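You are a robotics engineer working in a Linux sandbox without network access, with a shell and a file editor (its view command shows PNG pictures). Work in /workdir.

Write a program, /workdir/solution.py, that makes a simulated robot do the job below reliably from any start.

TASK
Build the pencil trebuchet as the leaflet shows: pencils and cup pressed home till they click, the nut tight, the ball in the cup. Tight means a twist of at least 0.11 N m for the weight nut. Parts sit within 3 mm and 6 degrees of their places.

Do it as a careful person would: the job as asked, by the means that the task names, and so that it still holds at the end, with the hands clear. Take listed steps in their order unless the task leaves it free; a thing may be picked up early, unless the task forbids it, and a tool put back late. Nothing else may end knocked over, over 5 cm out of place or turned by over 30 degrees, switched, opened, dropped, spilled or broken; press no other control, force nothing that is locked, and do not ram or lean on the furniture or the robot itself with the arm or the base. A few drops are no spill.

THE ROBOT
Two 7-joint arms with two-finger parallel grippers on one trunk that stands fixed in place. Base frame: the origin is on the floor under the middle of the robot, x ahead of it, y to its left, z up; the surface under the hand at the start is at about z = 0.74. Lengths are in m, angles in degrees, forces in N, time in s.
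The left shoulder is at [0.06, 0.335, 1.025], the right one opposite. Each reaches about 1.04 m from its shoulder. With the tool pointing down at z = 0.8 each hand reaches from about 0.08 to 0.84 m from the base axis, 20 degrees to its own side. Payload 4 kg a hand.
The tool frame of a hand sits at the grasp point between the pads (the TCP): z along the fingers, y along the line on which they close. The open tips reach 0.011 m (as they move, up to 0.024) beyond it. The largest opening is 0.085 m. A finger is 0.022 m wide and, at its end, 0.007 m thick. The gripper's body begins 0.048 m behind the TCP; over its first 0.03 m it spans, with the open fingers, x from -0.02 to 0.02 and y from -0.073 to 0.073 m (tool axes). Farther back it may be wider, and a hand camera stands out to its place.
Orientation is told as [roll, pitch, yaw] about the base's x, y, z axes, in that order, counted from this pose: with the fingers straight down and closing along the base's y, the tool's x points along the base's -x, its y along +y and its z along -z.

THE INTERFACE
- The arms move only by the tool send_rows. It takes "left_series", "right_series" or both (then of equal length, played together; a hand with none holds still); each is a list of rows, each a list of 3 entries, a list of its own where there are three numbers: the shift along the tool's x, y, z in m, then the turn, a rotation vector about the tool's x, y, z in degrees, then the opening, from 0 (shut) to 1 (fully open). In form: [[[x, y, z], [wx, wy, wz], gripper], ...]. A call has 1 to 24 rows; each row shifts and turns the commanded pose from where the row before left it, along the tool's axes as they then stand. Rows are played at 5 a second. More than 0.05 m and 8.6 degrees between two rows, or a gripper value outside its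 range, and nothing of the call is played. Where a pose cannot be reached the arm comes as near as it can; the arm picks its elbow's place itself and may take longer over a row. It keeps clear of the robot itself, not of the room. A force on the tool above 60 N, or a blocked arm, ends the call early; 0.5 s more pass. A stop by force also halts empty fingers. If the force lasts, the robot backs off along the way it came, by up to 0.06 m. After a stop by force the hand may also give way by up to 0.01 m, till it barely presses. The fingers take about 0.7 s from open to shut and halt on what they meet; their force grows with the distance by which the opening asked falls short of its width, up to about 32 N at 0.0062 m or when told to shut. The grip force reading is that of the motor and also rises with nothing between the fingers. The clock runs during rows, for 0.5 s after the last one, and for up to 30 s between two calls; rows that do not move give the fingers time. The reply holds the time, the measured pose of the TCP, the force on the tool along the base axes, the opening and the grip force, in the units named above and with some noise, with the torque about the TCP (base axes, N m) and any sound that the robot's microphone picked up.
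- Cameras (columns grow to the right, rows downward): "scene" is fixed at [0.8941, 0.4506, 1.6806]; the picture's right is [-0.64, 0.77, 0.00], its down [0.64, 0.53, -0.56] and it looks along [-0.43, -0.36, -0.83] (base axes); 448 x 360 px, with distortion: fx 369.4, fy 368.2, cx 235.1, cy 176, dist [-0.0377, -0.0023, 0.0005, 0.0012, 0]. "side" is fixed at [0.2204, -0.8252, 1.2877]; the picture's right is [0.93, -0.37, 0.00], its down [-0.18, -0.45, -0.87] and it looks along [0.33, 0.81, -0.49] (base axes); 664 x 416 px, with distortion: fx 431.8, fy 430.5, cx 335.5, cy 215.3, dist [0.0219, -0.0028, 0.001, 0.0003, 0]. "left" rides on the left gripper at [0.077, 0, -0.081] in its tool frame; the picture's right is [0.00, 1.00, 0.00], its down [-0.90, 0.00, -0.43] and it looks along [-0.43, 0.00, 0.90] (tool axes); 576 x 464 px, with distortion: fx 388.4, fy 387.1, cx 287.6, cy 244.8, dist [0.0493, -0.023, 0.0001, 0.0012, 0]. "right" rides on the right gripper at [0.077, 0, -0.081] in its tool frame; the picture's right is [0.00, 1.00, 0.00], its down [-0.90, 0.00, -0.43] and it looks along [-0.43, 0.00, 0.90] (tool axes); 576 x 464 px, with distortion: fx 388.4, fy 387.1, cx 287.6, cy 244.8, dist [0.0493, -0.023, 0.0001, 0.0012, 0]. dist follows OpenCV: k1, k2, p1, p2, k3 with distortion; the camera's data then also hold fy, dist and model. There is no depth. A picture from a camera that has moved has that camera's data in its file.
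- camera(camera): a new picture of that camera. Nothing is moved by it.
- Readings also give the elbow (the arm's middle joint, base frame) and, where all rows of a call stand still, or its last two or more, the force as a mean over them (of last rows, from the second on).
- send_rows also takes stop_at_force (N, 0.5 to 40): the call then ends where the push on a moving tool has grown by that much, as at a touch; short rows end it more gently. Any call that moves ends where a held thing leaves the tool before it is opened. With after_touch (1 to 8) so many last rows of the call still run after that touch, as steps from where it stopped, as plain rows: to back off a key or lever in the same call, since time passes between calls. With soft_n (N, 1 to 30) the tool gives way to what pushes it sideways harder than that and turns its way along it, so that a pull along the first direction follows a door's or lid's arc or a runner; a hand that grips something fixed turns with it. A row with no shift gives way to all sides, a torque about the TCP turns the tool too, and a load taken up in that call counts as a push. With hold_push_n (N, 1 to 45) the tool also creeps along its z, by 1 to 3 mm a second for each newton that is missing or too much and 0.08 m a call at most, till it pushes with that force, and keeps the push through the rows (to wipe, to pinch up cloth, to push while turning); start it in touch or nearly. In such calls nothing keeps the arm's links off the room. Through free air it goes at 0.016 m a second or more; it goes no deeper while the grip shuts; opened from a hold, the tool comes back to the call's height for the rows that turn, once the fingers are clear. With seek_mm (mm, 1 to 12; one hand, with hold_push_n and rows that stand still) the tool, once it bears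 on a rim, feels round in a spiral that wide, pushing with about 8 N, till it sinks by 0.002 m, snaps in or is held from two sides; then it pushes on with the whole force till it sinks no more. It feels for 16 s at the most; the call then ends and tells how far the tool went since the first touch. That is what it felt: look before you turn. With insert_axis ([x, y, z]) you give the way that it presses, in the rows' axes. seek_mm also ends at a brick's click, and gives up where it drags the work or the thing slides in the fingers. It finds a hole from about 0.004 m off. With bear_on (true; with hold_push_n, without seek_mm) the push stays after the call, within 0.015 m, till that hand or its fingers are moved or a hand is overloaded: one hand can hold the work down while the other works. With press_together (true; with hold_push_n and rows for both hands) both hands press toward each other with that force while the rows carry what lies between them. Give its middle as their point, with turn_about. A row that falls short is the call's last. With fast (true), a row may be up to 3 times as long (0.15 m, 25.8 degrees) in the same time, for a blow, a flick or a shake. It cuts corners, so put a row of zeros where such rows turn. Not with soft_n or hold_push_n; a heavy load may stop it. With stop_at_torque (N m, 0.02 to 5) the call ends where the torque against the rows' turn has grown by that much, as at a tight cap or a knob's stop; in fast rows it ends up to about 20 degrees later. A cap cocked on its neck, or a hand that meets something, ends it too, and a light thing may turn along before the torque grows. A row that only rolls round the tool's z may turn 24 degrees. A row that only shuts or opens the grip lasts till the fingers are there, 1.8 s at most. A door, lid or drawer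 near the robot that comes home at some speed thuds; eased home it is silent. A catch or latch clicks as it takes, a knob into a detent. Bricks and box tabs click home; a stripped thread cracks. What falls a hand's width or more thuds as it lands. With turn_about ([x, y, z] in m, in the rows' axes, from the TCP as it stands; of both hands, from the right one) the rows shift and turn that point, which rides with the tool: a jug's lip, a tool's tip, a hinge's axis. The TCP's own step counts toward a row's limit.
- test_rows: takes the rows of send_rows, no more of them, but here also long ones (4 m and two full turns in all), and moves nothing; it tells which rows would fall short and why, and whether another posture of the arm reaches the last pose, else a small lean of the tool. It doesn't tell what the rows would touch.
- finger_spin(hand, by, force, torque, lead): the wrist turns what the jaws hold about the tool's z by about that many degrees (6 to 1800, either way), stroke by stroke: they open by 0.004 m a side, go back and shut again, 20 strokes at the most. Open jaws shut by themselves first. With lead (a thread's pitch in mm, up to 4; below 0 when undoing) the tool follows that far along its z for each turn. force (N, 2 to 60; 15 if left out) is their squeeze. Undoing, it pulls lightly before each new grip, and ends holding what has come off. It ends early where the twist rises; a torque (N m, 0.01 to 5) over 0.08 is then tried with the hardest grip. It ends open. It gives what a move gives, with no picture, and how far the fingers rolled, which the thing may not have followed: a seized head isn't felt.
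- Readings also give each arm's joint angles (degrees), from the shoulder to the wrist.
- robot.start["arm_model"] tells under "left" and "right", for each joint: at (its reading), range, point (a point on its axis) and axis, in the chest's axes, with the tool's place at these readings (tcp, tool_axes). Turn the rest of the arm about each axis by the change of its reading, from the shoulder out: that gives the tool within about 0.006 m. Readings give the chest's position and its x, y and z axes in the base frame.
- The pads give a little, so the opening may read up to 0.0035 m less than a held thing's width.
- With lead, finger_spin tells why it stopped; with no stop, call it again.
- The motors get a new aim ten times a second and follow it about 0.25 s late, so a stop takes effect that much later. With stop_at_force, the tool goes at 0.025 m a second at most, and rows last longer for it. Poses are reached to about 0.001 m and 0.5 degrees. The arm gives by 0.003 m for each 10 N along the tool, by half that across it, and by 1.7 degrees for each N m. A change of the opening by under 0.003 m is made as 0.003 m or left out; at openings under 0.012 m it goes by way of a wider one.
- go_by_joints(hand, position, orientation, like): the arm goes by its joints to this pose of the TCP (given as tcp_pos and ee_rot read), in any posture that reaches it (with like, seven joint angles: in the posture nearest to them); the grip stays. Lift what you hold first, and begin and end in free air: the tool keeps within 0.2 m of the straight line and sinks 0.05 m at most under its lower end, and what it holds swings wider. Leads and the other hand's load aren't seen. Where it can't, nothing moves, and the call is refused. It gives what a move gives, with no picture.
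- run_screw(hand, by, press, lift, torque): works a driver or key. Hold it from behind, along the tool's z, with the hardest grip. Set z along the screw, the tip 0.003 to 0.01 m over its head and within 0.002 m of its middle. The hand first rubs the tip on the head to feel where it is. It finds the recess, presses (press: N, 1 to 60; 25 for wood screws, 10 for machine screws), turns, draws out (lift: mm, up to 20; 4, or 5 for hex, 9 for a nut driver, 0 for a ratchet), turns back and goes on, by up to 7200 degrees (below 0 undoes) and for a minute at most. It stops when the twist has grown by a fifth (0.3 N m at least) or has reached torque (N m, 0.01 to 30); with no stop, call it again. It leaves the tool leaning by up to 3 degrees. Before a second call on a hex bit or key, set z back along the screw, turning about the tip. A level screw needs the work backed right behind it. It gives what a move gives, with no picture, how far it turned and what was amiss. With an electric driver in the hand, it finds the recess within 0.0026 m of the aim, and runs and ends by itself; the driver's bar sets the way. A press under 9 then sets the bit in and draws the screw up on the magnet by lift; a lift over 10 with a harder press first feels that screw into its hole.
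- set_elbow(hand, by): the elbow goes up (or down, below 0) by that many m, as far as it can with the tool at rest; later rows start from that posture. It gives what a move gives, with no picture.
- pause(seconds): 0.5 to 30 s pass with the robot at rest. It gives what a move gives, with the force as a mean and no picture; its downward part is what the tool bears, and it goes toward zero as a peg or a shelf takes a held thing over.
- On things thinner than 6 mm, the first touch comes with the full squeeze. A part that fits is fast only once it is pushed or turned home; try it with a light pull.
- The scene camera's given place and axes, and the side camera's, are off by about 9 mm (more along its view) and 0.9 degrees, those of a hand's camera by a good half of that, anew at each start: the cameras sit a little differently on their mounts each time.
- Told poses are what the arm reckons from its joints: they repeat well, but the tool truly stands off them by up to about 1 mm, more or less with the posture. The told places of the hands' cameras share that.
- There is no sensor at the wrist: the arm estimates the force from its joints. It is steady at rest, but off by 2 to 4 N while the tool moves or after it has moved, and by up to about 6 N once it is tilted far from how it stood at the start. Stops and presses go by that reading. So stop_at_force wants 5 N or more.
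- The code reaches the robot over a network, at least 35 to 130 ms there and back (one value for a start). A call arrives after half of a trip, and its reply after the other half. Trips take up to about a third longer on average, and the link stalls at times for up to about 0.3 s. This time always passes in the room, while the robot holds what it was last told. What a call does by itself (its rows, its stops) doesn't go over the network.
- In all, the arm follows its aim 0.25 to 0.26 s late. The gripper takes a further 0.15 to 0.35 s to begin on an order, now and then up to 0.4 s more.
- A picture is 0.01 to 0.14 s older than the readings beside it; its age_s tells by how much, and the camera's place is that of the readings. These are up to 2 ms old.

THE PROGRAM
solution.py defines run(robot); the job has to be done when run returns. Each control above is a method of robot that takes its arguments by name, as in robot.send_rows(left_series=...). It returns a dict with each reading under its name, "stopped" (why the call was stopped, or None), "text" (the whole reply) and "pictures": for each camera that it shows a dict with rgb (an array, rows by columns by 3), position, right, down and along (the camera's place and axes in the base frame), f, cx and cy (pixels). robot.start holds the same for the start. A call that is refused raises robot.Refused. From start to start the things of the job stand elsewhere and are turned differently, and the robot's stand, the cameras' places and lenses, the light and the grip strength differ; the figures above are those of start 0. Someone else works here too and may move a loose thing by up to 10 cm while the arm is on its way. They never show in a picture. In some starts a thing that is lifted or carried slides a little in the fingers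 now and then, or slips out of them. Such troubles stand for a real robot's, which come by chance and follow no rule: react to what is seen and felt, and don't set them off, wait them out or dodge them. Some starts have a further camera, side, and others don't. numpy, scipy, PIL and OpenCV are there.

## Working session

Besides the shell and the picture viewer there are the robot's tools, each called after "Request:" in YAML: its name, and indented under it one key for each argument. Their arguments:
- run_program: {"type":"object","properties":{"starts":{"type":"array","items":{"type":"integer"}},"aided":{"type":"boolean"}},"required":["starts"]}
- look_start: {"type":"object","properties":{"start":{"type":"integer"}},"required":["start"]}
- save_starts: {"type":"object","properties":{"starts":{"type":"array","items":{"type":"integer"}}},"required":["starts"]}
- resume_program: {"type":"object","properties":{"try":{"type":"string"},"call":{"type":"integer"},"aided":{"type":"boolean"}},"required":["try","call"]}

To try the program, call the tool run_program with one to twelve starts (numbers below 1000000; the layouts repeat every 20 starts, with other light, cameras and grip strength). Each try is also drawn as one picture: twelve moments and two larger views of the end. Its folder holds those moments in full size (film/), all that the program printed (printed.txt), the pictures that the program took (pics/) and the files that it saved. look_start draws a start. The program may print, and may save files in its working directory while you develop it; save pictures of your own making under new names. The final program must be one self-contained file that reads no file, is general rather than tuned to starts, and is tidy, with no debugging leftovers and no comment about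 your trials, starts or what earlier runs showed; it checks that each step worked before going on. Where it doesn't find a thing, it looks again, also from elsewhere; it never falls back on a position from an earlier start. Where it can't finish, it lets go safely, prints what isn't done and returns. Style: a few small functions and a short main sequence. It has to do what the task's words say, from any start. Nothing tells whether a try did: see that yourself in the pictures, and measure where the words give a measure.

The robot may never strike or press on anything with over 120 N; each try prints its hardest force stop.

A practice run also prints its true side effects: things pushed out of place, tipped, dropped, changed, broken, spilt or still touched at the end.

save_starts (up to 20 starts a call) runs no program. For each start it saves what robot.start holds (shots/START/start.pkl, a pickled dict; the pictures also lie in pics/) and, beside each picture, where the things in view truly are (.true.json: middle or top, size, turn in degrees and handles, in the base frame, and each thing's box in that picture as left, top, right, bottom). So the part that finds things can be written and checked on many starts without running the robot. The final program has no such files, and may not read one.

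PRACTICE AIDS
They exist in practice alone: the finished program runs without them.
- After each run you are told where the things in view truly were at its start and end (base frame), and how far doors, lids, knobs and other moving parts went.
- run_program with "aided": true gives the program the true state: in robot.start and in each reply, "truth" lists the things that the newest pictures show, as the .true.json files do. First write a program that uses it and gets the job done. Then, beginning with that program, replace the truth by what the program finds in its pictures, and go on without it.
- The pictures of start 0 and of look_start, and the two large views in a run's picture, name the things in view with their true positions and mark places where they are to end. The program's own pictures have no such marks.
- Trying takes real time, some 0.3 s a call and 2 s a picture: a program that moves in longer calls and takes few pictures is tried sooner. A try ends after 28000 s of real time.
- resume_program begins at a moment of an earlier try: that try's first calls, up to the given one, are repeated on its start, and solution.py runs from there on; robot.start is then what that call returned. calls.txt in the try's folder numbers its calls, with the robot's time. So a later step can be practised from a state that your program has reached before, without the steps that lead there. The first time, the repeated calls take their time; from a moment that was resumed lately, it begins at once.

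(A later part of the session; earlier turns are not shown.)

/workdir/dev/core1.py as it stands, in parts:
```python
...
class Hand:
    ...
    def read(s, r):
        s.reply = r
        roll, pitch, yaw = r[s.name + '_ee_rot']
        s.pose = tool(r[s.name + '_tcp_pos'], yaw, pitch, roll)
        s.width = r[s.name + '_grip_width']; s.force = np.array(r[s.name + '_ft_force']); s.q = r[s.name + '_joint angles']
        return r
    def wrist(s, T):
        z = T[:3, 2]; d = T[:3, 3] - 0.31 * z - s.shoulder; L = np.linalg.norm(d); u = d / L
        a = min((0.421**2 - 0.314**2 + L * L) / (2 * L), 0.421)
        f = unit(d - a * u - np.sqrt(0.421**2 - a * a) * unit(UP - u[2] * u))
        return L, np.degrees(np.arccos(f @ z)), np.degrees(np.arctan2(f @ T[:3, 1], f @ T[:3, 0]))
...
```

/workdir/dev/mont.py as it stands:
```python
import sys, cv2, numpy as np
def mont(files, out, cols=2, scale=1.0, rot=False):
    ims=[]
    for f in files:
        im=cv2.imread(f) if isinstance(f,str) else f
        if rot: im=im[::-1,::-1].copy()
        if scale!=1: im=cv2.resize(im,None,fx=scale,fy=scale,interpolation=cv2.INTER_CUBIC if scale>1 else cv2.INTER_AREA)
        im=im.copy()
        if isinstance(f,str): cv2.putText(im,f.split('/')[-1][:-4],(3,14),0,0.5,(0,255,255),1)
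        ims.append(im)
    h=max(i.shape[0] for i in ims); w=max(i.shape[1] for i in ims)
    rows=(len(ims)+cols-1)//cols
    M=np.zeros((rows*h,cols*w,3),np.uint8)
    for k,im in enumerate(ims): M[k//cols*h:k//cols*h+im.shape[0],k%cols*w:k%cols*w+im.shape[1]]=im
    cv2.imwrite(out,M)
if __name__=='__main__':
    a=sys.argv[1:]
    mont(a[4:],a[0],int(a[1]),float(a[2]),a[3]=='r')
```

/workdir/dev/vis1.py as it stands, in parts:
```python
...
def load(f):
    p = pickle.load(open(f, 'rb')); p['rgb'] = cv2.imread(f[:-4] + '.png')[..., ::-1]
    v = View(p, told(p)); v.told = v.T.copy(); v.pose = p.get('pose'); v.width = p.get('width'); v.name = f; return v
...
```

```bash
cd /workdir; cat dev/vis1.py; cat dev/t_dim.py
```

```text
import numpy as np, cv2, pickle, glob, json
from core1 import *
from scipy.optimize import least_squares
MM = 0.001
def nudge(v): return shift(*v[:3]) @ turn(*v[3:])
def circle(r, n=24):
    a = np.arange(n) * 2 * np.pi / n
    return r * (1 + 3.3 / n ** 2) * np.c_[np.cos(a), np.sin(a)]
class Solid:
    """Convex body: an outline (mm, anticlockwise), scaled at a row of heights."""
    def __init__(s, outline, profile, T=np.eye(4), spacing=2.0):
        outline = np.array(outline, float)
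        V = np.array([apply(T, np.c_[outline * k, np.full(len(outline), z)] * MM) for k, z in profile])
        W = np.roll(V, -1, 1)
        side = unit(np.cross(W[:-1] - V[:-1], V[1:] - V[:-1]))
        cap = np.broadcast_to(T[:3, 2], side[:1].shape)
        N = np.concatenate([-cap, side, cap])
        planes = np.dstack([N, -np.sum(N * np.concatenate([V[:1], V]), 2)])
        s.planes = np.vstack([planes[0, :1], planes[1:-1].reshape(-1, 4), planes[-1, :1]])
        s.corners = V.reshape(-1, 3)
        flat = lambda *a: np.concatenate([x.reshape(-1, 3) for x in a])
        a, b, n1, n2 = flat(V, V[:-1]), flat(W, V[1:]), flat(N[:-1], np.roll(side, 1, 1)), flat(N[1:], side)
        count = np.ceil(np.linalg.norm(b - a, axis=1) / MM / spacing * 0.97).astype(int)
        i = np.repeat(np.arange(len(a)), count)
        t = np.concatenate([(np.arange(c) + 0.5) / c for c in count])[:, None]
        s.edges = np.stack([a[i] + t * (b - a)[i], unit(b - a)[i], n1[i], n2[i]], 1)
def rod(r, z0, z1, T=np.eye(4)): return Solid(circle(r), [(1, z0), (1, z1)], T)
def lathe(profile, T=np.eye(4)): return Solid(circle(1), profile, T)
def box(x0, x1, y0, y1, z0, z1, T=np.eye(4)): return Solid([(x0, y0), (x1, y0), (x1, y1), (x0, y1)], [(1, z0), (1, z1)], T)
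def at(x=0, y=0, z=0): return shift(x * MM, y * MM, z * MM)
def rim(r, T, n=24):
    c = np.c_[circle(1, n) / (1 + 3.3 / n ** 2), np.zeros(n)]
    z = np.tile(T[:3, 2], (n, 1))
    return np.stack([apply(T, c * r * MM), np.cross(z, c @ T[:3, :3].T), z, -z * 0], 1)
class Shape:
    def __init__(s, solids, rims=()):
        s.solids = solids
        keep = []
        for a in solids:
            e = a.edges
            for b in solids:
                if b is not a: e = e[(e[:, 0] @ b.planes[:, :3].T + b.planes[:, 3]).max(1) > 1e-5]
            keep.append(e)
        s.edges = np.concatenate(keep + list(rims))
        s.is_rim = ~s.edges[:, 3].any(1)
    def blocks(s, P, eye, grow=-0.00015):
        hit = np.zeros(len(P), bool)
        for b in s.solids:
            d0 = P @ b.planes[:, :3].T + b.planes[:, 3] - grow
            d1 = b.planes[:, :3] @ eye + b.planes[:, 3] - grow
            t = d0 / (d0 - d1 + 1e-15)
            hit |= ~((d0 > 0) & (d1 > 0)).any(1) & (np.where(d0 > 0, t, 0).max(1) < np.where(d1 > 0, t, 1).min(1))
        return hit
    def contour(s, eye):
        P, _, n1, n2 = s.edges.transpose(1, 0, 2)
        f1, f2 = np.sum(n1 * (eye - P), 1) > 0, np.sum(n2 * (eye - P), 1) > 0
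        i = np.flatnonzero((f1 != f2) | (f1 & (np.sum(n1 * n2, 1) < 0.88)))
        lifted = P[i] + unit(eye - P[i]) * 0.003 * s.is_rim[i, None]
        return i[~s.blocks(lifted, eye)]
class View:
    def __init__(s, pic, T):
        s.rgb, s.T = pic['rgb'], T
        s.f, s.c, s.dist = np.array([pic['f'], pic.get('fy', pic['f'])]), np.array([pic['cx'], pic['cy']]), np.array(pic.get('dist', np.zeros(5)), float)
        im = cv2.GaussianBlur(s.rgb.astype(np.float32), (0, 0), 0.8)
        s.gx, s.gy = cv2.Sobel(im, -1, 1, 0, scale=1 / 8), cv2.Sobel(im, -1, 0, 1, scale=1 / 8)
        s.covers = []
    def pixels(s, Q):
        x, y = np.clip(Q[..., :2] / np.maximum(Q[..., 2:], 1e-3), -1.3, 1.3).T
        k1, k2, p1, p2, k3 = s.dist
        r = x * x + y * y; k = 1 + r * (k1 + r * (k2 + r * k3))
        return np.array([x * k + 2 * p1 * x * y + p2 * (r + 2 * x * x), y * k + 2 * p2 * x * y + p1 * (r + 2 * y * y)]).T * s.f + s.c
    def project(s, P): return s.pixels(apply(inv(s.T), P))
    def rays(s, uv):
        K = np.array([[s.f[0], 0, s.c[0]], [0, s.f[1], s.c[1]], [0, 0, 1]])
        xy = cv2.undistortPoints(np.array(uv, float).reshape(-1, 1, 2), K, s.dist).reshape(-1, 2)
        return np.c_[xy, np.ones(len(xy))] @ s.T[:3, :3].T
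    def on_level(s, uv, z):
        d = s.rays(uv); return s.T[:3, 3] + d * ((z - s.T[2, 3]) / d[:, 2])[:, None]
    def inside(s, uv, m=3): return ((uv > m) & (uv < np.array(s.rgb.shape[1::-1]) - 1 - m)).all(-1)
    def outline(s, shape, X):
        i = shape.contour(inv(X)[:3, 3]); E = shape.edges[i]
        Q = apply(X, E[:, 0]); uv = s.pixels(Q); ok = s.inside(uv) & (Q[:, 2] > 0.02)
        for cover, Y, grow in s.covers: ok &= ~cover.blocks(apply(inv(Y), Q), inv(Y)[:3, 3], grow)
        d = s.pixels(apply(X, E[:, 0] + 1e-4 * E[:, 1])) - uv
        return i[ok], uv[ok], (unit(d)[:, ::-1] * [1, -1])[ok]
    def slope(s, uv, n):
        x, y = uv.astype(np.float32).transpose(2, 0, 1).copy()
        gx, gy = (cv2.remap(g, x, y, cv2.INTER_CUBIC) for g in (s.gx, s.gy))
        return np.linalg.norm(gx * n[:, None, :1] + gy * n[:, None, 1:], axis=2)
    def match(s, shape, X, reach):
        i, uv, n = s.outline(shape, X)
        if not len(i): return i, uv, n, np.zeros(0)
        k = np.arange(-reach - 1, reach + 1.1, 0.5)
        g = s.slope(uv[:, None] + k[:, None] * n[:, None], n)
        peak = (g[:, 1:-1] >= g[:, :-2]) & (g[:, 1:-1] > g[:, 2:])
        j = np.argmax(peak * np.sqrt(g[:, 1:-1]) * np.exp(-0.5 * (k[1:-1] / reach) ** 2), 1) + 1
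        r = np.arange(len(j)); a, b, c = g[r, j - 1], g[r, j], g[r, j + 1]
        off = k[j] + 0.25 * np.clip((a - c) / (a - 2 * b + c - 1e-9), -1, 1)
        return i, uv + off[:, None] * n, n, np.clip((b - 2) / 8, 0, 1) * peak[r, j - 1]
def fit(model, sigma, reaches=(6, 4, 3, 2, 2), x0=None):
    """model(x) -> [(view, shape, pose in camera)]"""
    sigma = np.array(sigma, float); x = np.zeros(len(sigma)) if x0 is None else np.array(x0) / sigma
    for reach in reaches:
        M = [v.match(sh, X, reach) for v, sh, X in model(x * sigma)]
        w0 = np.concatenate([m[3] for m in M])
        def res(x): return np.concatenate([np.sum((v.pixels(apply(X, sh.edges[i, 0])) - uv) * n, 1) for (v, sh, X), (i, uv, n, _) in zip(model(x * sigma), M)])
        r = res(x); J = np.stack([(res(x + 1e-4 * e) - r) / 1e-4 for e in np.eye(len(x))], 1)
        dx = np.zeros(len(x))
        for _ in range(6):
            w = w0 / (1 + ((r + J @ dx) / (0.3 * reach)) ** 2) * 0.25
            dx = -np.linalg.solve(J.T * w @ J + np.eye(len(x)), J.T * w @ r + x)
        x += dx
    r = r + J @ dx
    return x * sigma, np.mean(w0 * np.exp(-r ** 2)), (r, w0, np.sqrt(np.diag(np.linalg.inv(J.T * w @ J + np.eye(len(x))))) * sigma)
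def told(pic):
    C = np.eye(4); C[:3] = np.c_[pic['right'], pic['down'], pic['along'], pic['position']]
    u, _, vt = np.linalg.svd(C[:3, :3]); C[:3, :3] = u @ vt
    return C
def load(f):
    p = pickle.load(open(f, 'rb')); p['rgb'] = cv2.imread(f[:-4] + '.png')[..., ::-1]
    v = View(p, told(p)); v.told = v.T.copy(); v.pose = p.get('pose'); v.width = p.get('width'); v.name = f; return v
def draw(items, scale=2, crop=None):
    v = items[0][0]
    im = cv2.resize(v.rgb[..., ::-1], None, fx=scale, fy=scale, interpolation=cv2.INTER_CUBIC); al = []
    for v, sh, X in items:
        i, uv, n = v.outline(sh, X); al.append(uv)
        for p in (uv + 0.5) * scale - 0.5: cv2.circle(im, tuple(np.round(p * 16).astype(int)), 12, (255, 0, 255), -1, cv2.LINE_AA, 4)
    if crop:
        al = np.concatenate(al); c = ((al.min(0) + al.max(0)) / 2 * scale).astype(int) if len(al) else np.array([0, 0])
        im = cv2.copyMakeBorder(im, crop, crop, crop, crop, 0)[c[1] + crop // 2:c[1] + crop // 2 + crop, c[0] + crop // 2:c[0] + crop // 2 + crop]
    return im
def dark_spots(v, lo=15, hi=700):
    g = cv2.GaussianBlur(v.rgb.astype(np.float32).sum(2), (0, 0), 0.8)
    bg = cv2.morphologyEx(g, cv2.MORPH_CLOSE, np.ones((31, 31), np.uint8))
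    n, lab, st, cen = cv2.connectedComponentsWithStats((g < 0.6 * bg).astype(np.uint8))
    return cen[[k for k in range(1, n) if lo < st[k, 4] < hi and st[k, 4] > 0.6 * st[k, 2] * st[k, 3] and 0.5 < st[k, 2] / st[k, 3] < 2]]
HOLES = np.array([[5 + i * 24, j * 42, 0] for i in (-1, 1) for j in (-1, 1)]) * MM
def base_shape(r=4.0, d=-1.0, sx=75, sr=15):
    return Shape([box(-125, 125, -70, 70, -22, 0)], [rim(r, shift(*h) @ at(z=d)) for h in HOLES])
def calibrate(V, B):
    obs = []
    for v in V:
        s = dark_spots(v); v.T = v.pose @ CAM; P = v.on_level(s, 0.762)
        for k, h in enumerate(apply(B, HOLES)):
            d = np.linalg.norm(P - h, axis=1)
            if d.min() < 0.02: obs.append((v, k, s[d.argmin()]))
    def res(x):
        H = apply(B @ nudge([x[6], x[7], x[8], 0, 0, x[9]]), HOLES - [0, 0, 0.001])
        return np.concatenate([v.pixels(apply(inv(v.pose @ CAM @ nudge(x[:6])), H[k:k + 1]))[0] - uv for v, k, uv in obs])
    x = least_squares(res, np.zeros(10), loss='soft_l1', x_scale=[.001] * 3 + [.1] * 3 + [.001] * 3 + [.1]).x
    return CAM @ nudge(x[:6]), B @ nudge([x[6], x[7], x[8], 0, 0, x[9]]), x
import os
def cal0():
    f = '/workdir/dev/cal0.pkl'
    if not os.path.exists(f):
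        C = {h: calibrate([load(f) for f in sorted(glob.glob(f'/workdir/runs/008_start0/cal_{h}_*.pkl'))], shift(0.516, 0.041, 0.762) @ shift(0.005, 0, 0) @ turn(z=-89))[0] for h in ('left', 'right')}
        pickle.dump(C, open(f, 'wb'))
    return pickle.load(open(f, 'rb'))
def L0(name, run='009_start0'):
    f = f'/workdir/runs/{run}/{name}.pkl'; v = load(f); v.hand = pickle.load(open(f, 'rb'))['hand']; v.T = v.pose @ cal0()[v.hand]; return v
def rect(v, o, ex, ey, xr, yr, s=8, grid=10, gain=1.0):
    xs = np.arange(xr[0], xr[1], 1 / s); ys = np.arange(yr[1], yr[0], -1 / s)
    P = np.array(o) + xs[None, :, None] * MM * np.array(ex) + ys[:, None, None] * MM * np.array(ey)
    uv = v.project(P.reshape(-1, 3)).reshape(len(ys), len(xs), 2).astype(np.float32)
    im = cv2.remap(np.ascontiguousarray(v.rgb[..., ::-1]), uv[..., 0], uv[..., 1], cv2.INTER_CUBIC)
    im = np.clip(im * gain, 0, 255).astype(np.uint8); g = im.copy()
    for x in range(int(np.ceil(xr[0] / grid)) * grid, int(xr[1]), grid):
        u = int(round((x - xr[0]) * s)); cv2.line(g, (u, 0), (u, len(ys)), (255, 255, 255), 1)
    for y in range(int(np.ceil(yr[0] / grid)) * grid, int(yr[1]), grid):
        u = int(round((yr[1] - y) * s)); cv2.line(g, (0, u), (len(xs), u), (255, 255, 255), 1)
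    im = cv2.addWeighted(im, 0.65, g, 0.35, 0)
    k = max(1, int(np.ceil(38 / (grid * s))))
    for x in range(int(np.ceil(xr[0] / grid / k)) * grid * k, int(xr[1]), grid * k): cv2.putText(im, str(x), (int((x - xr[0]) * s), 12), 0, 0.4, (0, 255, 255))
    for y in range(int(np.ceil(yr[0] / grid / k)) * grid * k, int(yr[1]), grid * k): cv2.putText(im, str(y), (0, int((yr[1] - y) * s)), 0, 0.4, (0, 255, 255))
    return im
def triang(obs):
    A = np.zeros((3, 3)); b = np.zeros(3)
    for v, uv in obs:
        d = unit(v.rays(uv)[0]); M = np.eye(3) - np.outer(d, d); A += M; b += M @ v.T[:3, 3]
    return np.linalg.solve(A, b)
from vis1 import *
from mont import mont
import sys
def hand_cover(w):
    w=w*1000; t=11+np.sqrt(57.15**2-(37-(85-w)/2)**2)-43.55
    return Shape([box(-11,11,w/2,w/2+7.5,t-38,t,turn(z=a)) for a in(0,180)]+[box(-11,11,w/2+7,w/2+14,t-60,t-5,turn(z=a)) for a in(0,180)]+[box(-17,17,w/2+2,75,-70,t-36,turn(z=a)) for a in(0,180)])
def LV(n,run='009_start0'):
    v=L0(n,run); v.covers=[(hand_cover(v.width),inv(cal0()[v.hand]),0.001)]; return v
def dims(name,build,d0,T,views,ps=(.003,.003,.001,.3,.3,2),crop=300,scale=3,ds=1.0,reaches=(8,6,4,3,2,2,2)):
    keys=list(d0); V=[LV(n) if isinstance(n,str) else n for n in views]; cache={}
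    def model(x):
        k=tuple(x[6:])
        if k not in cache: cache[k]=build(**{k:d0[k]+x[6+i] for i,k in enumerate(keys)})
        return [(v,cache[k],inv(v.T)@T@nudge(x[:6])) for v in V]
    x0,_,_=fit(lambda x:model(np.r_[x,np.zeros(len(keys))]),ps,reaches[:4])
    x,q,(r,w,sd)=fit(model,list(ps)+[ds]*len(keys),reaches[3:],np.r_[x0,np.zeros(len(keys))])
    print(name,((T@nudge(x[:6]))[:3,3]*1000).round(1),x[3:6].round(1),'q',round(q,2),{k:round(float(d0[k]+x[6+i]),1) for i,k in enumerate(keys)})
    return [draw([m],scale,crop) for m in model(x)]
def block(L,W,H,px,P,pw,sx,nr,nz,top):
    side=turn(x=90)
    S=[box(-L,L,-W,W,0,H)]
    for a in (0,180): S.append(Solid([(nr,H),(sx,H),(px+top,P),(px,P),(nr,nz)],[(1,-W),(1,W)],turn(z=a)@side))
    return Shape(S)
def brace(L,W,H,r,d): return Shape([box(-L,L,-W,W,-H,0)],[rim(r,at(s*42,0,d)) for s in(-1,1)])
def tube(R,H,r,d): return Shape([rod(R,0,H)],[rim(r,at(0,0,H+d))])
def nut(R,H,h,r,d): return Shape([rod(R,h,H),rod(6.8,0,h)],[rim(r,at(0,0,H+d))])
def pencil(R,r,c,e,f): return Shape([lathe([(R,-175),(R,-c),(r,0)])],[])
def prop(R,h1,h2,r,h3,h4,Rt,H): return Shape([lathe([(R,0),(R,h1),(r+2,h2)]),rod(r,h2,h3),lathe([(r+.5,h3),(Rt,h4),(Rt,H)])])
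def arm(x0,x1,W,z0,z1,x2,w,t0,t1,ar,al,cy,ct,cr,sx,dr,dz,sr,sh,px,pr,ph):
    ax=turn(x=90)
    return Shape([box(x0,x1,-W,W,z0,z1),box(x2,x0,-w,w,t0,t1),rod(ar,-al,al,ax),rod(cr,cy-ct,cy+ct,ax),rod(cr,-cy-ct,-cy+ct,ax),rod(dr,z1,dz,at(sx)),rod(sr,dz,sh,at(sx)),rod(pr,t1,ph,at(px))])
def ltray(rx0,rx1,ry,rh,ph,px,pr,kx0,kx1,ky1,ky0,kh,kw): 
    return Shape([box(-150,150,-110,110,-9,0),box(rx0,rx1,-ry,ry,0,rh)]+[rod(pr,0,ph,at(px,y)) for y in(-78,-26,26,78)]+[box(kx0,kx1,y-kw,y+kw,0,kh) for y in(ky0,ky1)],[rim(5,at(115,y,rh)) for y in(-78,-26,26,78)])
def rtray(ax,ah,bx,bh,w,l,rx,ry,rr,rh,pr,ph):
    return Shape([box(-150,150,-110,110,-9,0),box(ax-w,ax+w,57-l,57+l,0,ah),box(bx-w,bx+w,57-l,57+l,0,bh),rod(rr,0,rh,at(rx,ry)),rod(pr,0,ph,at(110,-73))])
def base(sx,sr,r,d): return Shape([box(-125,125,-70,70,-22,0)],[rim(r,shift(*h)@at(z=d)) for h in HOLES]+[rim(sr,at(sx))])
if __name__=='__main__':
    I=[]
    I+=dims('block',block,dict(L=35,W=9,H=25.5,px=8,P=38.5,pw=0,sx=20,nr=3.6,nz=31,top=3),shift(.652,.129,.74)@turn(z=4),['block_left_0','block_left_1','block_left_2','block_left_3'],crop=400,scale=2)[:3]
    I+=dims('brace',brace,dict(L=55,W=10,H=11,r=4.7,d=-.5),shift(.433,.328,.768)@turn(z=90),[f'brace_left_{k}' for k in range(4)],crop=400,scale=2)[:2]
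    I+=dims('grip',tube,dict(R=7.8,H=34,r=4.6,d=0),shift(.34,.142,.74),[f'grip_left_{k}' for k in range(3)],crop=400)[:2]
    I+=dims('weight',tube,dict(R=16.5,H=9,r=3.7,d=-1),shift(.403,-.407,.74),[f'weight_right_{k}' for k in range(3)],crop=400)[:2]
    I+=dims('nut',nut,dict(R=13,H=14.5,h=5,r=3.3,d=-.7),shift(.573,-.469,.74),[f'nut_right_{k}' for k in range(3)],crop=400)[:1]
    I+=dims('cup',tube,dict(R=15,H=18,r=13,d=0),shift(.766,-.295,.74),[f'cup_right_{k}' for k in range(3)],crop=400)[:1]
    I+=dims('pencil',pencil,dict(R=3.6,r=2.4,c=1.5,e=0,f=0),shift(.615,.326,.926),[f'ptop_left_{k}' for k in range(3)]+[f'pencils_left_{k}' for k in range(3)],ps=(.003,.003,.001,1,1,.1),crop=400,scale=1)[:1]
    I+=dims('prop',prop,dict(R=14,h1=9,h2=14,r=5.7,h3=157,h4=163,Rt=9,H=171),shift(.61,-.323,.749),[f'prop_right_{k}' for k in range(3)],crop=400,scale=1)[:1]
    I+=dims('arm',arm,dict(x0=-20,x1=89,W=9,z0=-6,z1=6,x2=-159,w=6,t0=-3,t1=3,ar=3,al=55,cy=29,ct=2,cr=7,sx=70,dr=17,dz=9,sr=3,sh=54,px=-150,pr=3,ph=8),shift(.53,-.193,.766),[f'armW_right_{k}' for k in range(4)]+[f'armC_right_{k}' for k in range(4)],crop=400,scale=1.5)[3:7:3]
    mont(I,'/workdir/pics/m1.png',5)
    dims('ltray',ltray,dict(rx0=100,rx1=130,ry=100,rh=22,ph=10,px=50,pr=3.5,kx0=-83,kx1=7,ky1=53,ky0=3,kh=8,kw=4),shift(.5,.3,.749),[f'brace_left_{k}' for k in range(6)]+[f'pencils_left_{k}' for k in range(3)])
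    dims('rtray',rtray,dict(ax=58,ah=11,bx=-60,bh=14,w=5,l=15,rx=-96,ry=-7,rr=11,rh=4,pr=17.5,ph=4),shift(.5,-.25,.749),[f'arm_right_{k}' for k in range(3)]+[f'armC_right_{k}' for k in range(4)]+[f'armW_right_{k}' for k in range(4)])
    dims('base',base,dict(sx=75,sr=15,r=4,d=-1),shift(.521,.041,.762)@turn(z=-89),[LV(f'cal_right_{k:02d}','008_start0') for k in range(11)])
```

View /workdir/start0/pics/000_scene.png

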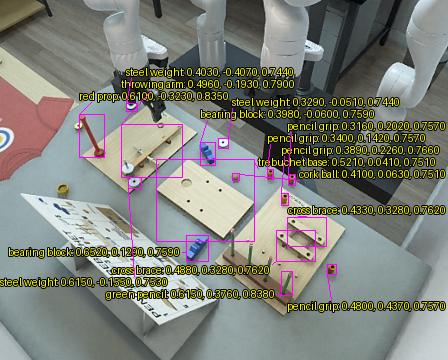

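```bash
cd /workdir; ls pics runs runs/009_start0 | head -150; cat solution.py | sed -n 60,140p; cat dev/mont.py
```

```text
pics:
leaflet.png
m1.png
m2.png

runs:
002_start0
003_start0
004_start0
006_start1
006_start2
006_start3
006_start4
008_start0
008_start5
009_start0

runs/009_start0:
armC_right_0.pkl
armC_right_0.png
armC_right_1.pkl
armC_right_1.png
armC_right_2.pkl
armC_right_2.png
armC_right_3.pkl
armC_right_3.png
armW_right_0.pkl
armW_right_0.png
armW_right_1.pkl
armW_right_1.png
armW_right_2.pkl
armW_right_2.png
armW_right_3.pkl
armW_right_3.png
arm_right_0.pkl
arm_right_0.png
arm_right_1.pkl
arm_right_1.png
arm_right_2.pkl
arm_right_2.png
block_left_0.pkl
block_left_0.png
block_left_1.pkl
block_left_1.png
block_left_2.pkl
block_left_2.png
block_left_3.pkl
block_left_3.png
brace_left_0.pkl
brace_left_0.png
brace_left_1.pkl
brace_left_1.png
brace_left_2.pkl
brace_left_2.png
brace_left_3.pkl
brace_left_3.png
brace_left_4.pkl
brace_left_4.png
brace_left_5.pkl
brace_left_5.png
calls.txt
cup_right_0.pkl
cup_right_0.png
cup_right_1.pkl
cup_right_1.png
cup_right_2.pkl
cup_right_2.png
film
film.png
grip_left_0.pkl
grip_left_0.png
grip_left_1.pkl
grip_left_1.png
grip_left_2.pkl
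grip_left_2.png
hblock_far.pkl
hblock_far.png
hblock_own.pkl
hblock_own.png
hblock_pre.pkl
hblock_pre.png
hblock_under0.pkl
hblock_under0.png
hblock_under1.pkl
hblock_under1.png
hcup_far.pkl
hcup_far.png
hcup_own.pkl
hcup_own.png
hcup_pre.pkl
hcup_pre.png
hcup_under0.pkl
hcup_under0.png
hcup_under1.pkl
hcup_under1.png
hgrip_far.pkl
hgrip_far.png
hgrip_own.pkl
hgrip_own.png
hgrip_pre.pkl
hgrip_pre.png
hgrip_under0.pkl
hgrip_under0.png
hgrip_under1.pkl
hgrip_under1.png
hnut_far.pkl
hnut_far.png
hnut_own.pkl
hnut_own.png
hnut_pre.pkl
hnut_pre.png
hnut_under0.pkl
hnut_under0.png
hnut_under1.pkl
hnut_under1.png
hpencil_far.pkl
hpencil_far.png
hpencil_own.pkl
hpencil_own.png
hpencil_pre.pkl
hpencil_pre.png
hpencil_under0.pkl
hpencil_under0.png
hpencil_under1.pkl
hpencil_under1.png
hprop_far.pkl
hprop_far.png
hprop_own.pkl
hprop_own.png
hprop_pre.pkl
hprop_pre.png
hprop_under0.pkl
hprop_under0.png
hprop_under1.pkl
hprop_under1.png
nut_right_0.pkl
nut_right_0.png
nut_right_1.pkl
nut_right_1.png
nut_right_2.pkl
nut_right_2.png
pencils_left_0.pkl
pencils_left_0.png
pencils_left_1.pkl
pencils_left_1.png
pencils_left_2.pkl
pencils_left_2.png
pics
printed.txt
prop_right_0.pkl
        r = s.robot.camera(camera=s.name); pic = dict(r['pictures'][s.name])
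        cv2.imwrite(name + '.png', pic.pop('rgb')[..., ::-1])
        pic.update(pose=s.pose, width=s.width, q=s.q, hand=s.name)
        pickle.dump(pic, open(name + '.pkl', 'wb'))
    def view(s, target, dist, yaw, pitch=0, roll=0):
        T = tool([0, 0, 0], yaw, pitch, roll); C = T @ CAM
        return shift(*(np.array(target) - C[:3, 2] * dist - C[:3, 3])) @ T
def tr(robot, name): return [t for t in robot.start['truth'] if t['name'] == name]
def tip(w): return (11 + np.sqrt(57.15**2 - (37 - (85 - w * 1000) / 2)**2) - 43.55) / 1000
def run(robot):
    L, R = Hand(robot, 'left'), Hand(robot, 'right')
    parkL, parkR = tool([0.3, 0.5, 1.1], 90), tool([0.3, -0.5, 1.1], -90)
    def views(h, name, c, specs):
        for k, (d, yaw, pitch) in enumerate(specs):
            h.fly(h.view(c, d, yaw, pitch), 1.0); h.shot(f'{name}_{h.name}_{k}')
    R.fly(parkR)
    views(L, 'block', [0.652, 0.129, 0.759], [(0.16, 0, 0), (0.16, 270, 0), (0.17, 90, -35), (0.17, 0, -35)])
    views(L, 'grip', [0.34, 0.142, 0.757], [(0.15, 0, 0), (0.15, 180, 0), (0.17, 90, -35)])
    views(L, 'brace', [0.46, 0.328, 0.762], [(0.2, 90, 0), (0.2, 180, 0), (0.2, 270, 0), (0.2, 90, -30), (0.36, 180, 15), (0.36, 270, 15)])
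    views(L, 'pencils', [0.615, 0.33, 0.84], [(0.25, 30, -20), (0.25, 90, -20), (0.25, 270, -20)])
    views(L, 'ptop', [0.615, 0.33, 0.92], [(0.15, 30, -20), (0.15, 90, -20), (0.15, 270, -20)])
    L.fly(parkL)
    views(R, 'armW', [0.56, -0.193, 0.79], [(0.18, -20, 0), (0.18, -180, 0), (0.18, -90, 0), (0.2, -90, -40)])
    views(R, 'armC', [0.41, -0.193, 0.77], [(0.16, -30, 0), (0.16, -270, 0), (0.2, -90, -40), (0.2, -270, -40)])
    views(R, 'arm', [0.5, -0.23, 0.77], [(0.36, -180, 15), (0.36, -90, 0), (0.36, -270, 0)])
    views(R, 'prop', [0.61, -0.323, 0.85], [(0.27, -30, -20), (0.27, -90, -20), (0.27, -270, -20)])
    views(R, 'nut', [0.575, -0.468, 0.747], [(0.15, -90, 0), (0.15, -270, 0), (0.17, -45, -35)])
    views(R, 'cup', [0.766, -0.295, 0.747], [(0.15, -90, 0), (0.15, -320, 0), (0.17, -270, -35)])
    views(R, 'weight', [0.403, -0.407, 0.745], [(0.15, -90, 0), (0.15, -270, 0), (0.17, -270, -35)])
    def show(h, o, name, p, yaw, w, top):
        # p: where the finger tips go
        sg = 1 if h is L else -1
        T = tool(np.array(p) + [0, 0, tip(w)], yaw)
        h.grip(w + 0.016); h.fly(T); h.shot(f'{name}_pre'); h.grip(0); print(name, h.width, h.reply[h.name + '_grasp_force'])
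        h.fly(tool([0.5, 0.04 * sg, top], yaw), 1.05); h.shot(f'{name}_own')
        c = np.array([0.5, 0.04 * sg, 1.0])
        for k, pitch in enumerate((-65, -100)):
            o.move(o.view(c, 0.2, 90 * sg, pitch)); o.shot(f'{name}_under{k}')
        o.move(o.view(c, 0.38, 90 * sg, -65)); o.move(shift(z=0.08) @ o.aim); o.shot(f'{name}_far')
        h.fly(T, 1.05); h.grip(w + 0.016); h.move(shift(z=0.1) @ T)
    R.fly(parkR, 1.1); R.move(R.view([0.5, 0.04, 1.08], 0.38, 90, -65))
    show(L, R, 'hblock', [0.652, 0.129, 0.75], 4, 0.018, 1.035)
    show(L, R, 'hpencil', [0.615, 0.280, 0.90], 90, 0.007, 1.17)
    show(L, R, 'hgrip', [0.34, 0.142, 0.76], 90, 0.016, 1.035)
    L.fly(parkL, 1.1); R.move(parkR); L.move(L.view([0.5, -0.04, 1.08], 0.38, -90, -65))
    show(R, L, 'hnut', [0.575, -0.468, 0.746], -90, 0.026, 1.03)
    show(R, L, 'hcup', [0.766, -0.295, 0.748], -180, 0.03, 1.03)
    show(R, L, 'hprop', [0.61, -0.323, 0.90], -90, 0.016, 1.17)
import sys, cv2, numpy as np
def mont(files, out, cols=2, scale=1.0, rot=False):
    ims=[]
    for f in files:
        im=cv2.imread(f) if isinstance(f,str) else f
        if rot: im=im[::-1,::-1].copy()
        if scale!=1: im=cv2.resize(im,None,fx=scale,fy=scale,interpolation=cv2.INTER_CUBIC if scale>1 else cv2.INTER_AREA)
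        im=im.copy()
        if isinstance(f,str): cv2.putText(im,f.split('/')[-1][:-4],(3,14),0,0.5,(0,255,255),1)
        ims.append(im)
    h=max(i.shape[0] for i in ims); w=max(i.shape[1] for i in ims)
    rows=(len(ims)+cols-1)//cols
    M=np.zeros((rows*h,cols*w,3),np.uint8)
    for k,im in enumerate(ims): M[k//cols*h:k//cols*h+im.shape[0],k%cols*w:k%cols*w+im.shape[1]]=im
    cv2.imwrite(out,M)
if __name__=='__main__':
    a=sys.argv[1:]
    mont(a[4:],a[0],int(a[1]),float(a[2]),a[3]=='r')
```

View /workdir/pics/leaflet.png

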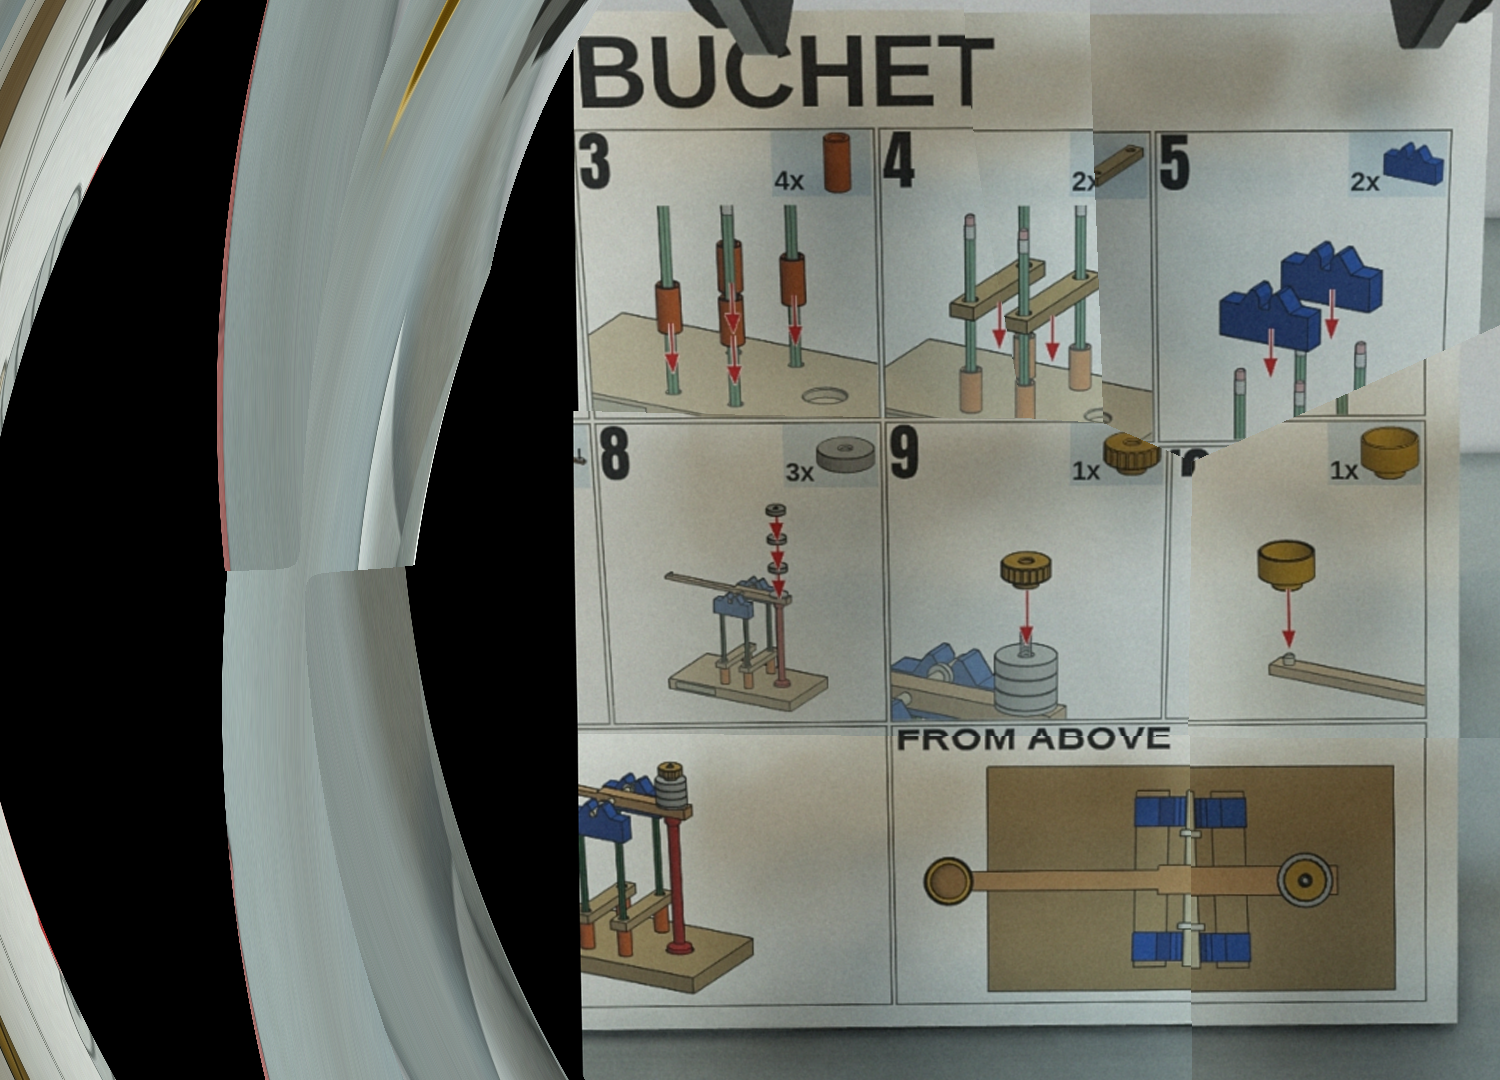

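```bash
cd /workdir/runs/009_start0; python3 ../../dev/mont.py /workdir/pics/m1.png 4 0.75 n hblock_own.png hgrip_own.png hpencil_own.png hnut_own.png hcup_pre.png hprop_own.png hprop_under1.png armW_right_3.png; cat printed.txt | head -30
```

```text
SHORT left [0.652  0.0959 1.    ] [0.6518 0.1013 1.    ] None ['left hand out of reach, approached as far as the arm can: row 21 (row 21: joint 6 at its end (1 is at the shoulder); short by 0.001 m and 6.0 degrees)']
SHORT right [ 0.766  -0.3077  0.8015] [ 0.7483 -0.3172  0.9988] None ['right hand out of reach, approached as far as the arm can: row 13 (row 13: joint 4 at its end (1 is at the shoulder); short by 0.02 m and 4.0 degrees)']
SHORT right [ 0.7693 -0.2939  1.    ] [ 0.7499 -0.3124  0.9986] None ['right hand out of reach, approached as far as the arm can: row 6 (row 6: joint 4 at its end (1 is at the shoulder); short by 0.003 m and 8.0 degrees)']
SHORT right [ 0.766  -0.3333  0.8853] [ 0.7507 -0.3171  0.9988] None ['right hand out of reach, approached as far as the arm can: row 6 (row 6: joint 4 at its end (1 is at the shoulder); short by 0.003 m and 8.0 degrees)']
hblock 0.0181 31.7
hpencil 0.0072 31.7
hgrip 0.0108 31.8
hnut 0.026 32.0
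SHORT right [ 0.575  -0.468   0.7701] [ 0.5745 -0.4683  1.0374] stopped in row 13 (right hand): the held thing left the tool; the commanded pose is now the measured one []
SHORT right [ 0.766  -0.295   0.7718] [ 0.7248 -0.3322  1.0298] None ['right hand out of reach, approached as far as the arm can: row 14 (row 14: joint 4 at its end (1 is at the shoulder); short by 0.012 m and 4.0 degrees)']
hcup 0.0 25.9
SHORT right [ 0.5  -0.04  1.03] [ 0.7248 -0.3321  1.0312] None ['right hand out of reach, approached as far as the arm can: row 1 (row 1: joint 4 at its end (1 is at the shoulder); short by 0.019 m and 0.0 degrees)']
SHORT right [ 0.766  -0.295   0.7718] [ 0.7243 -0.3319  1.0329] None ['right hand out of reach, approached as far as the arm can: row 1 (row 1: joint 4 at its end (1 is at the shoulder); short by 0.017 m and 0.0 degrees)']
SHORT right [ 0.61   -0.323   0.9245] [ 0.7634 -0.2949  0.9304] None ['right hand out of reach, approached as far as the arm can: row 2 (row 2: joint 4 at its end (1 is at the shoulder); short by 0.02 m and 0.0 degrees)']
hprop 0.0 24.4
SHORT right [ 0.5  -0.04  1.17] [ 0.7626 -0.2946  0.9399] None ['right hand out of reach, approached as far as the arm can: row 1 (row 1: joint 4 at its end (1 is at the shoulder); short by 0.03 m and 0.0 degrees)']
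SHORT right [ 0.61   -0.323   0.9245] [ 0.7605 -0.2947  0.949 ] None ['right hand out of reach, approached as far as the arm can: row 1 (row 1: joint 4 at its end (1 is at the shoulder); short by 0.028 m and 0.0 degrees)']
```

View /workdir/pics/m1.png

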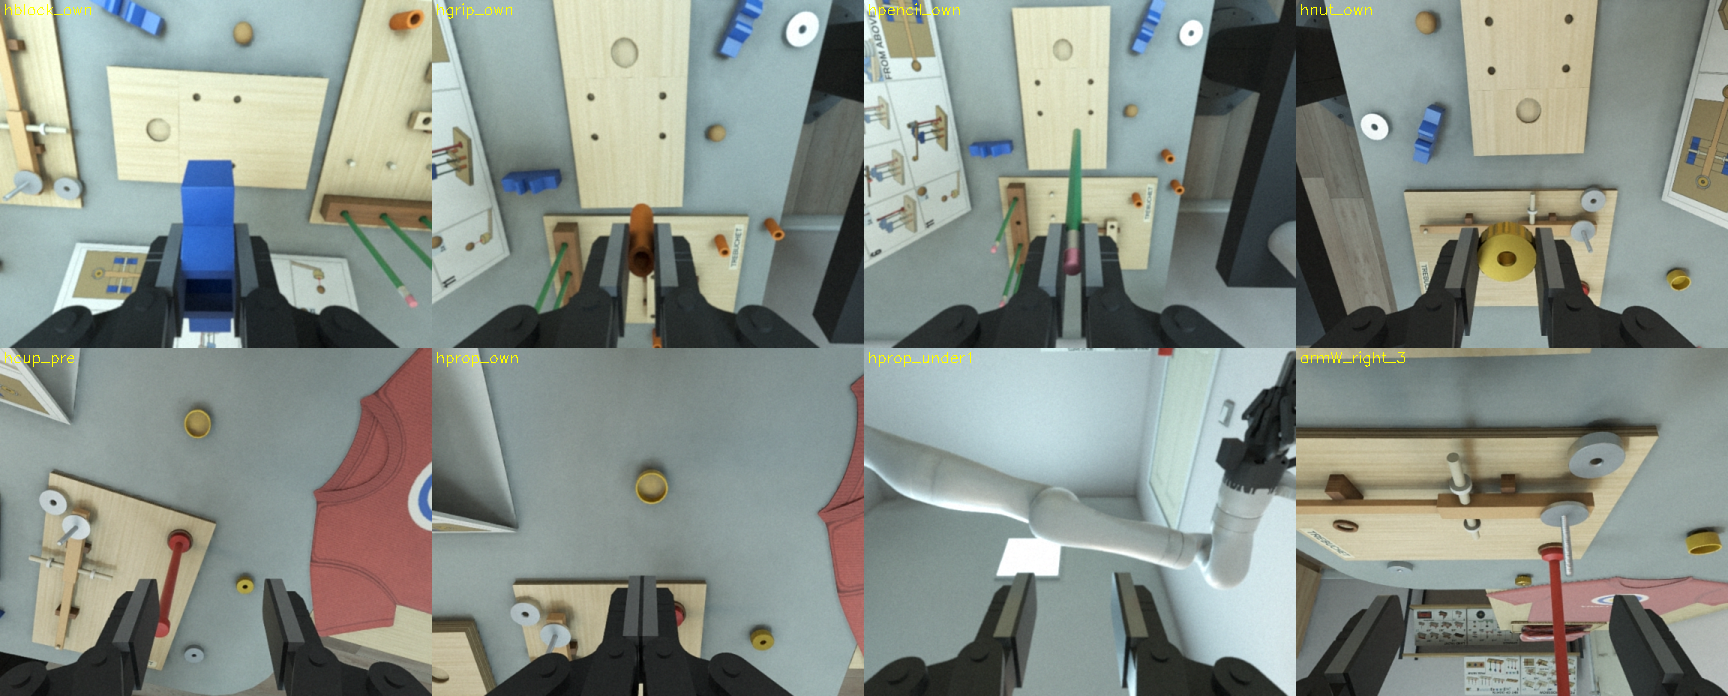

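```bash
cd /workdir/dev; cat > t_kin.py <<'EOF'
from vis1 import *
class H: pass
for f in sorted(glob.glob('/workdir/runs/00[689]_start[01]/*.pkl'))[::4]:
    p=pickle.load(open(f,'rb'))
    if 'q' not in p or 'pose' not in p: continue
    hand=p.get('hand','left' if 'left' in f else 'right')
    h=H(); h.shoulder=np.array([0.06,0.335 if hand=='left' else -0.335,1.025])
    print(f.split('/')[-1][:18].ljust(18),p['pose'][:3,3].round(2),p['pose'][:3,2].round(2),np.round(Hand.wrist(h,p['pose']),2),np.round(p['q']).astype(int))
EOF
python3 t_kin.py; python3 - <<'EOF'
import pickle,json
s=pickle.load(open('/workdir/shots/0/start.pkl','rb'))
print(json.dumps(s['arm_model']['left'])[:1500])
print(open('/workdir/shots/1/pics/000_scene.true.json').read()[:900])
EOF
```

```text
cal_left_00.pkl    [0.51 0.02 0.86] [ 0.  0. -1.] [   0.57   58.48 -149.24] [ 22  44 -23  79  19  60 136]
cal_left_04.pkl    [0.49 0.04 0.86] [ 0.35 -0.24 -0.91] [ 0.41 10.97 -0.64] [ 38  29   6 115 -17  11  17]
cal_left_08.pkl    [0.53 0.02 0.86] [ 0. -0. -1.] [ 0.58 60.16 29.27] [ 45  44  21  77 -16  61 -17]
cal_right_01.pkl   [0.47 0.01 0.95] [ 0.  0. -1.] [  0.59  69.72 147.18] [ 17  42 -44  75  29  75 126]
cal_right_05.pkl   [0.56 0.05 0.87] [-0.2  -0.16 -0.97] [ 7.2000e-01  1.0451e+02 -3.0000e-02] [ 37  68  -3  23   3 103   0]
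cal_right_09.pkl   [0.53 0.01 0.86] [ 0.  0. -1.] [  0.6   62.19 -88.9 ] [ 42  46  12  73 -10  62 -82]
fing_left_20.pkl   [0.52 0.03 0.86] [ 0. -0. -1.] [  0.57  57.85 149.21] [  60   49   50   82  -39   67 -120]
fing_right_08.pkl  [0.52 0.01 0.86] [ 0. -0. -1.] [   0.59   61.23 -149.55] [  51   46   27   75  -21   64 -134]
armC_right_0.pkl   [ 0.42 -0.2   0.83] [ 0.  0. -1.] [  0.4   35.89 128.8 ] [  1  31 -26 116  21  38 109]
armW_right_0.pkl   [ 0.56 -0.19  0.87] [ 0.  0. -1.] [  0.54  55.64 144.23] [ -4  42 -33  86  25  59 125]
arm_right_0.pkl    [ 0.51 -0.23  1.03] [ 0.26 -0.   -0.97] [  0.49  54.87 -18.28] [  8  13  -9  98   8  55 -20]
block_left_1.pkl   [0.65 0.12 0.82] [ 0.  0. -1.] [  0.64  64.66 109.86] [ 30  56  26  62 -23  67 -96]
brace_left_1.pkl   [0.47 0.33 0.86] [ 0.  0. -1.] [ 0.43 43.25  0.96] [  3  27   4 110  -2  43   2]
brace_left_5.pkl   [0.46 0.34 1.02] [-0.    0.26 -0.97] [  0.5   72.45 105.96] [  20   15   12   96   12   71 -102]
grip_left_0.pkl    [0.35 0.14 0.81] [-0. -0. -1.] [   0.36   28.97 -146.94] [ 22  29 -13 123  13  29 135]
hblock_own.pkl     [0.5  0.04 1.04] [-0. -0. -1.] [   0.62   82.71 -141.95] [ 19  33 -27  66  14  84 132]
hcup_far.pkl       [0.5  0.23 1.11] [ 0.01 -0.91 -0.42] [ 0.52 95.19 54.45] [-12  28  16  91 -62 102 -51]
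hcup_under1.pkl    [0.5  0.06 0.97] [ 0.   -0.98  0.17] [  0.45 100.49  13.07] [ -6  62  -3 106 -87  98 -13]
hgrip_under0.pkl   [ 0.5  -0.05  1.04] [ 0.    0.91 -0.41] [  0.46  73.18 -47.47] [  8  31  13 104 -75  80 -46]
hnut_pre.pkl       [ 0.58 -0.47  0.77] [ 0.    0.01 -1.  ] [  0.53  43.83 104.75] [-12  48   4  88  -5  44 109]
hpencil_own.pkl    [0.5  0.04 1.17] [ 0. -0. -1.] [  0.7  109.45 -55.96] [ 29  33 -11  38   6 109  53]
hprop_far.pkl      [0.5  0.23 1.11] [-0.   -0.91 -0.42] [ 0.52 95.49 54.58] [-12  29  16  91 -61 102 -51]
hprop_under1.pkl   [0.5  0.06 0.97] [ 0.   -0.99  0.17] [  0.45 100.43  13.14] [ -6  62  -3 106 -87  98 -13]
pencils_left_0.pkl [0.55 0.29 0.97] [ 0.3   0.17 -0.94] [   0.47   44.95 -124.1 ] [ -8  22 -28 102  33  49 113]
prop_right_1.pkl   [ 0.61 -0.23  0.99] [ 0.   -0.34 -0.94] [ 0.64 86.82 66.74] [ 14  42 -15  59  28  89  62]
ptop_left_2.pkl    [0.61 0.34 0.98] [-0.   -0.34 -0.94] [ 0.61 78.59 74.36] [ -4  39  14  68 -28  81 -68]
{"at": [2.58, 13.04, -25.73, 84.21, 5.65, 84.1, 151.64], "range": [[-175.0, 175.0], [-126.0, 126.0], [-175.0, 175.0], [2.0, 145.0], [-175.0, 175.0], [-117.0, 117.0], [-175.0, 175.0]], "point": [[0.06, 0.33, -0.1284], [0.0602, 0.3354, 0.0], [0.108, 0.3396, 0.205], [0.1524, 0.3318, 0.4105], [0.332, 0.2279, 0.3895], [0.4246, 0.1777, 0.3785], [0.4244, 0.1777, 0.211]], "axis": [[0.0, 0.0, -1.0], [0.0451, 0.999, 0.0], [0.2254, -0.0102, 0.9742], [0.4631, 0.8809, -0.0979], [0.8755, -0.4718, -0.1039], [0.4744, 0.8803, 0.0], [-0.0009, 0.0005, -1.0]], "slides": [false, false, false, false, false, false, false], "tcp": [0.4243, 0.1777, 0.069], "tool_axes": [[-1.0, -0.0008, 0.0009], [-0.0008, 1.0, 0.0005], [-0.0009, 0.0005, -1.0]]}
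{"time_s": 0.0, "things": [{"name": "trebuchet base", "centre": [0.493, -0.014, 0.751], "size": [0.25, 0.14, 0.022], "yaw": -90.0, "tilt": 0, "foot_top_z": [0.74, 0.762], "box": [265, 149, 348, 217]}, {"name": "pencil grip", "centre": [0.609, 0.286, 0.748], "size": [0.016, 0.015, 0.034], "yaw": 91.0, "tilt": 90, "foot_top_z": [0.737, 0.758], "box": [380, 149, 391, 156]}, {"name": "pencil grip", "centre": [0.598, 0.114, 0.757], "size": [0.016, 0.015, 0.034], "yaw": 41.0, "tilt": 0, "foot_top_z": [0.74, 0.774], "box": [354, 169, 362, 180]}, {"name": "pencil grip", "centre": [0.525, 0.22, 0.766], "size": [0.016, 0.015, 0.034], "yaw": -115.0, "tilt": 0, "foot_top_z": [0.749, 0.783], "box": [352, 142, 360, 151]}, {"name": "pencil grip", "centre": [0.308, -0.055, 0.757], "size": [0.016, 0.015, 0.034], "yaw": -62.0, "tilt": 0, "foot_top_z": [0.74, 0.774], "box": [252, 153, 258, 163]}, {"name": 
```

```bash
cd /workdir; python3 dev/mont.py pics/m1.png 5 0.6 n $(for i in 1 2 3 5 7 8 10 12 13 16 22 25 27 31 34 35 36 37 38 39; do ls shots/$i/pics/000_right.png; done)
```

```text
(no output)
```

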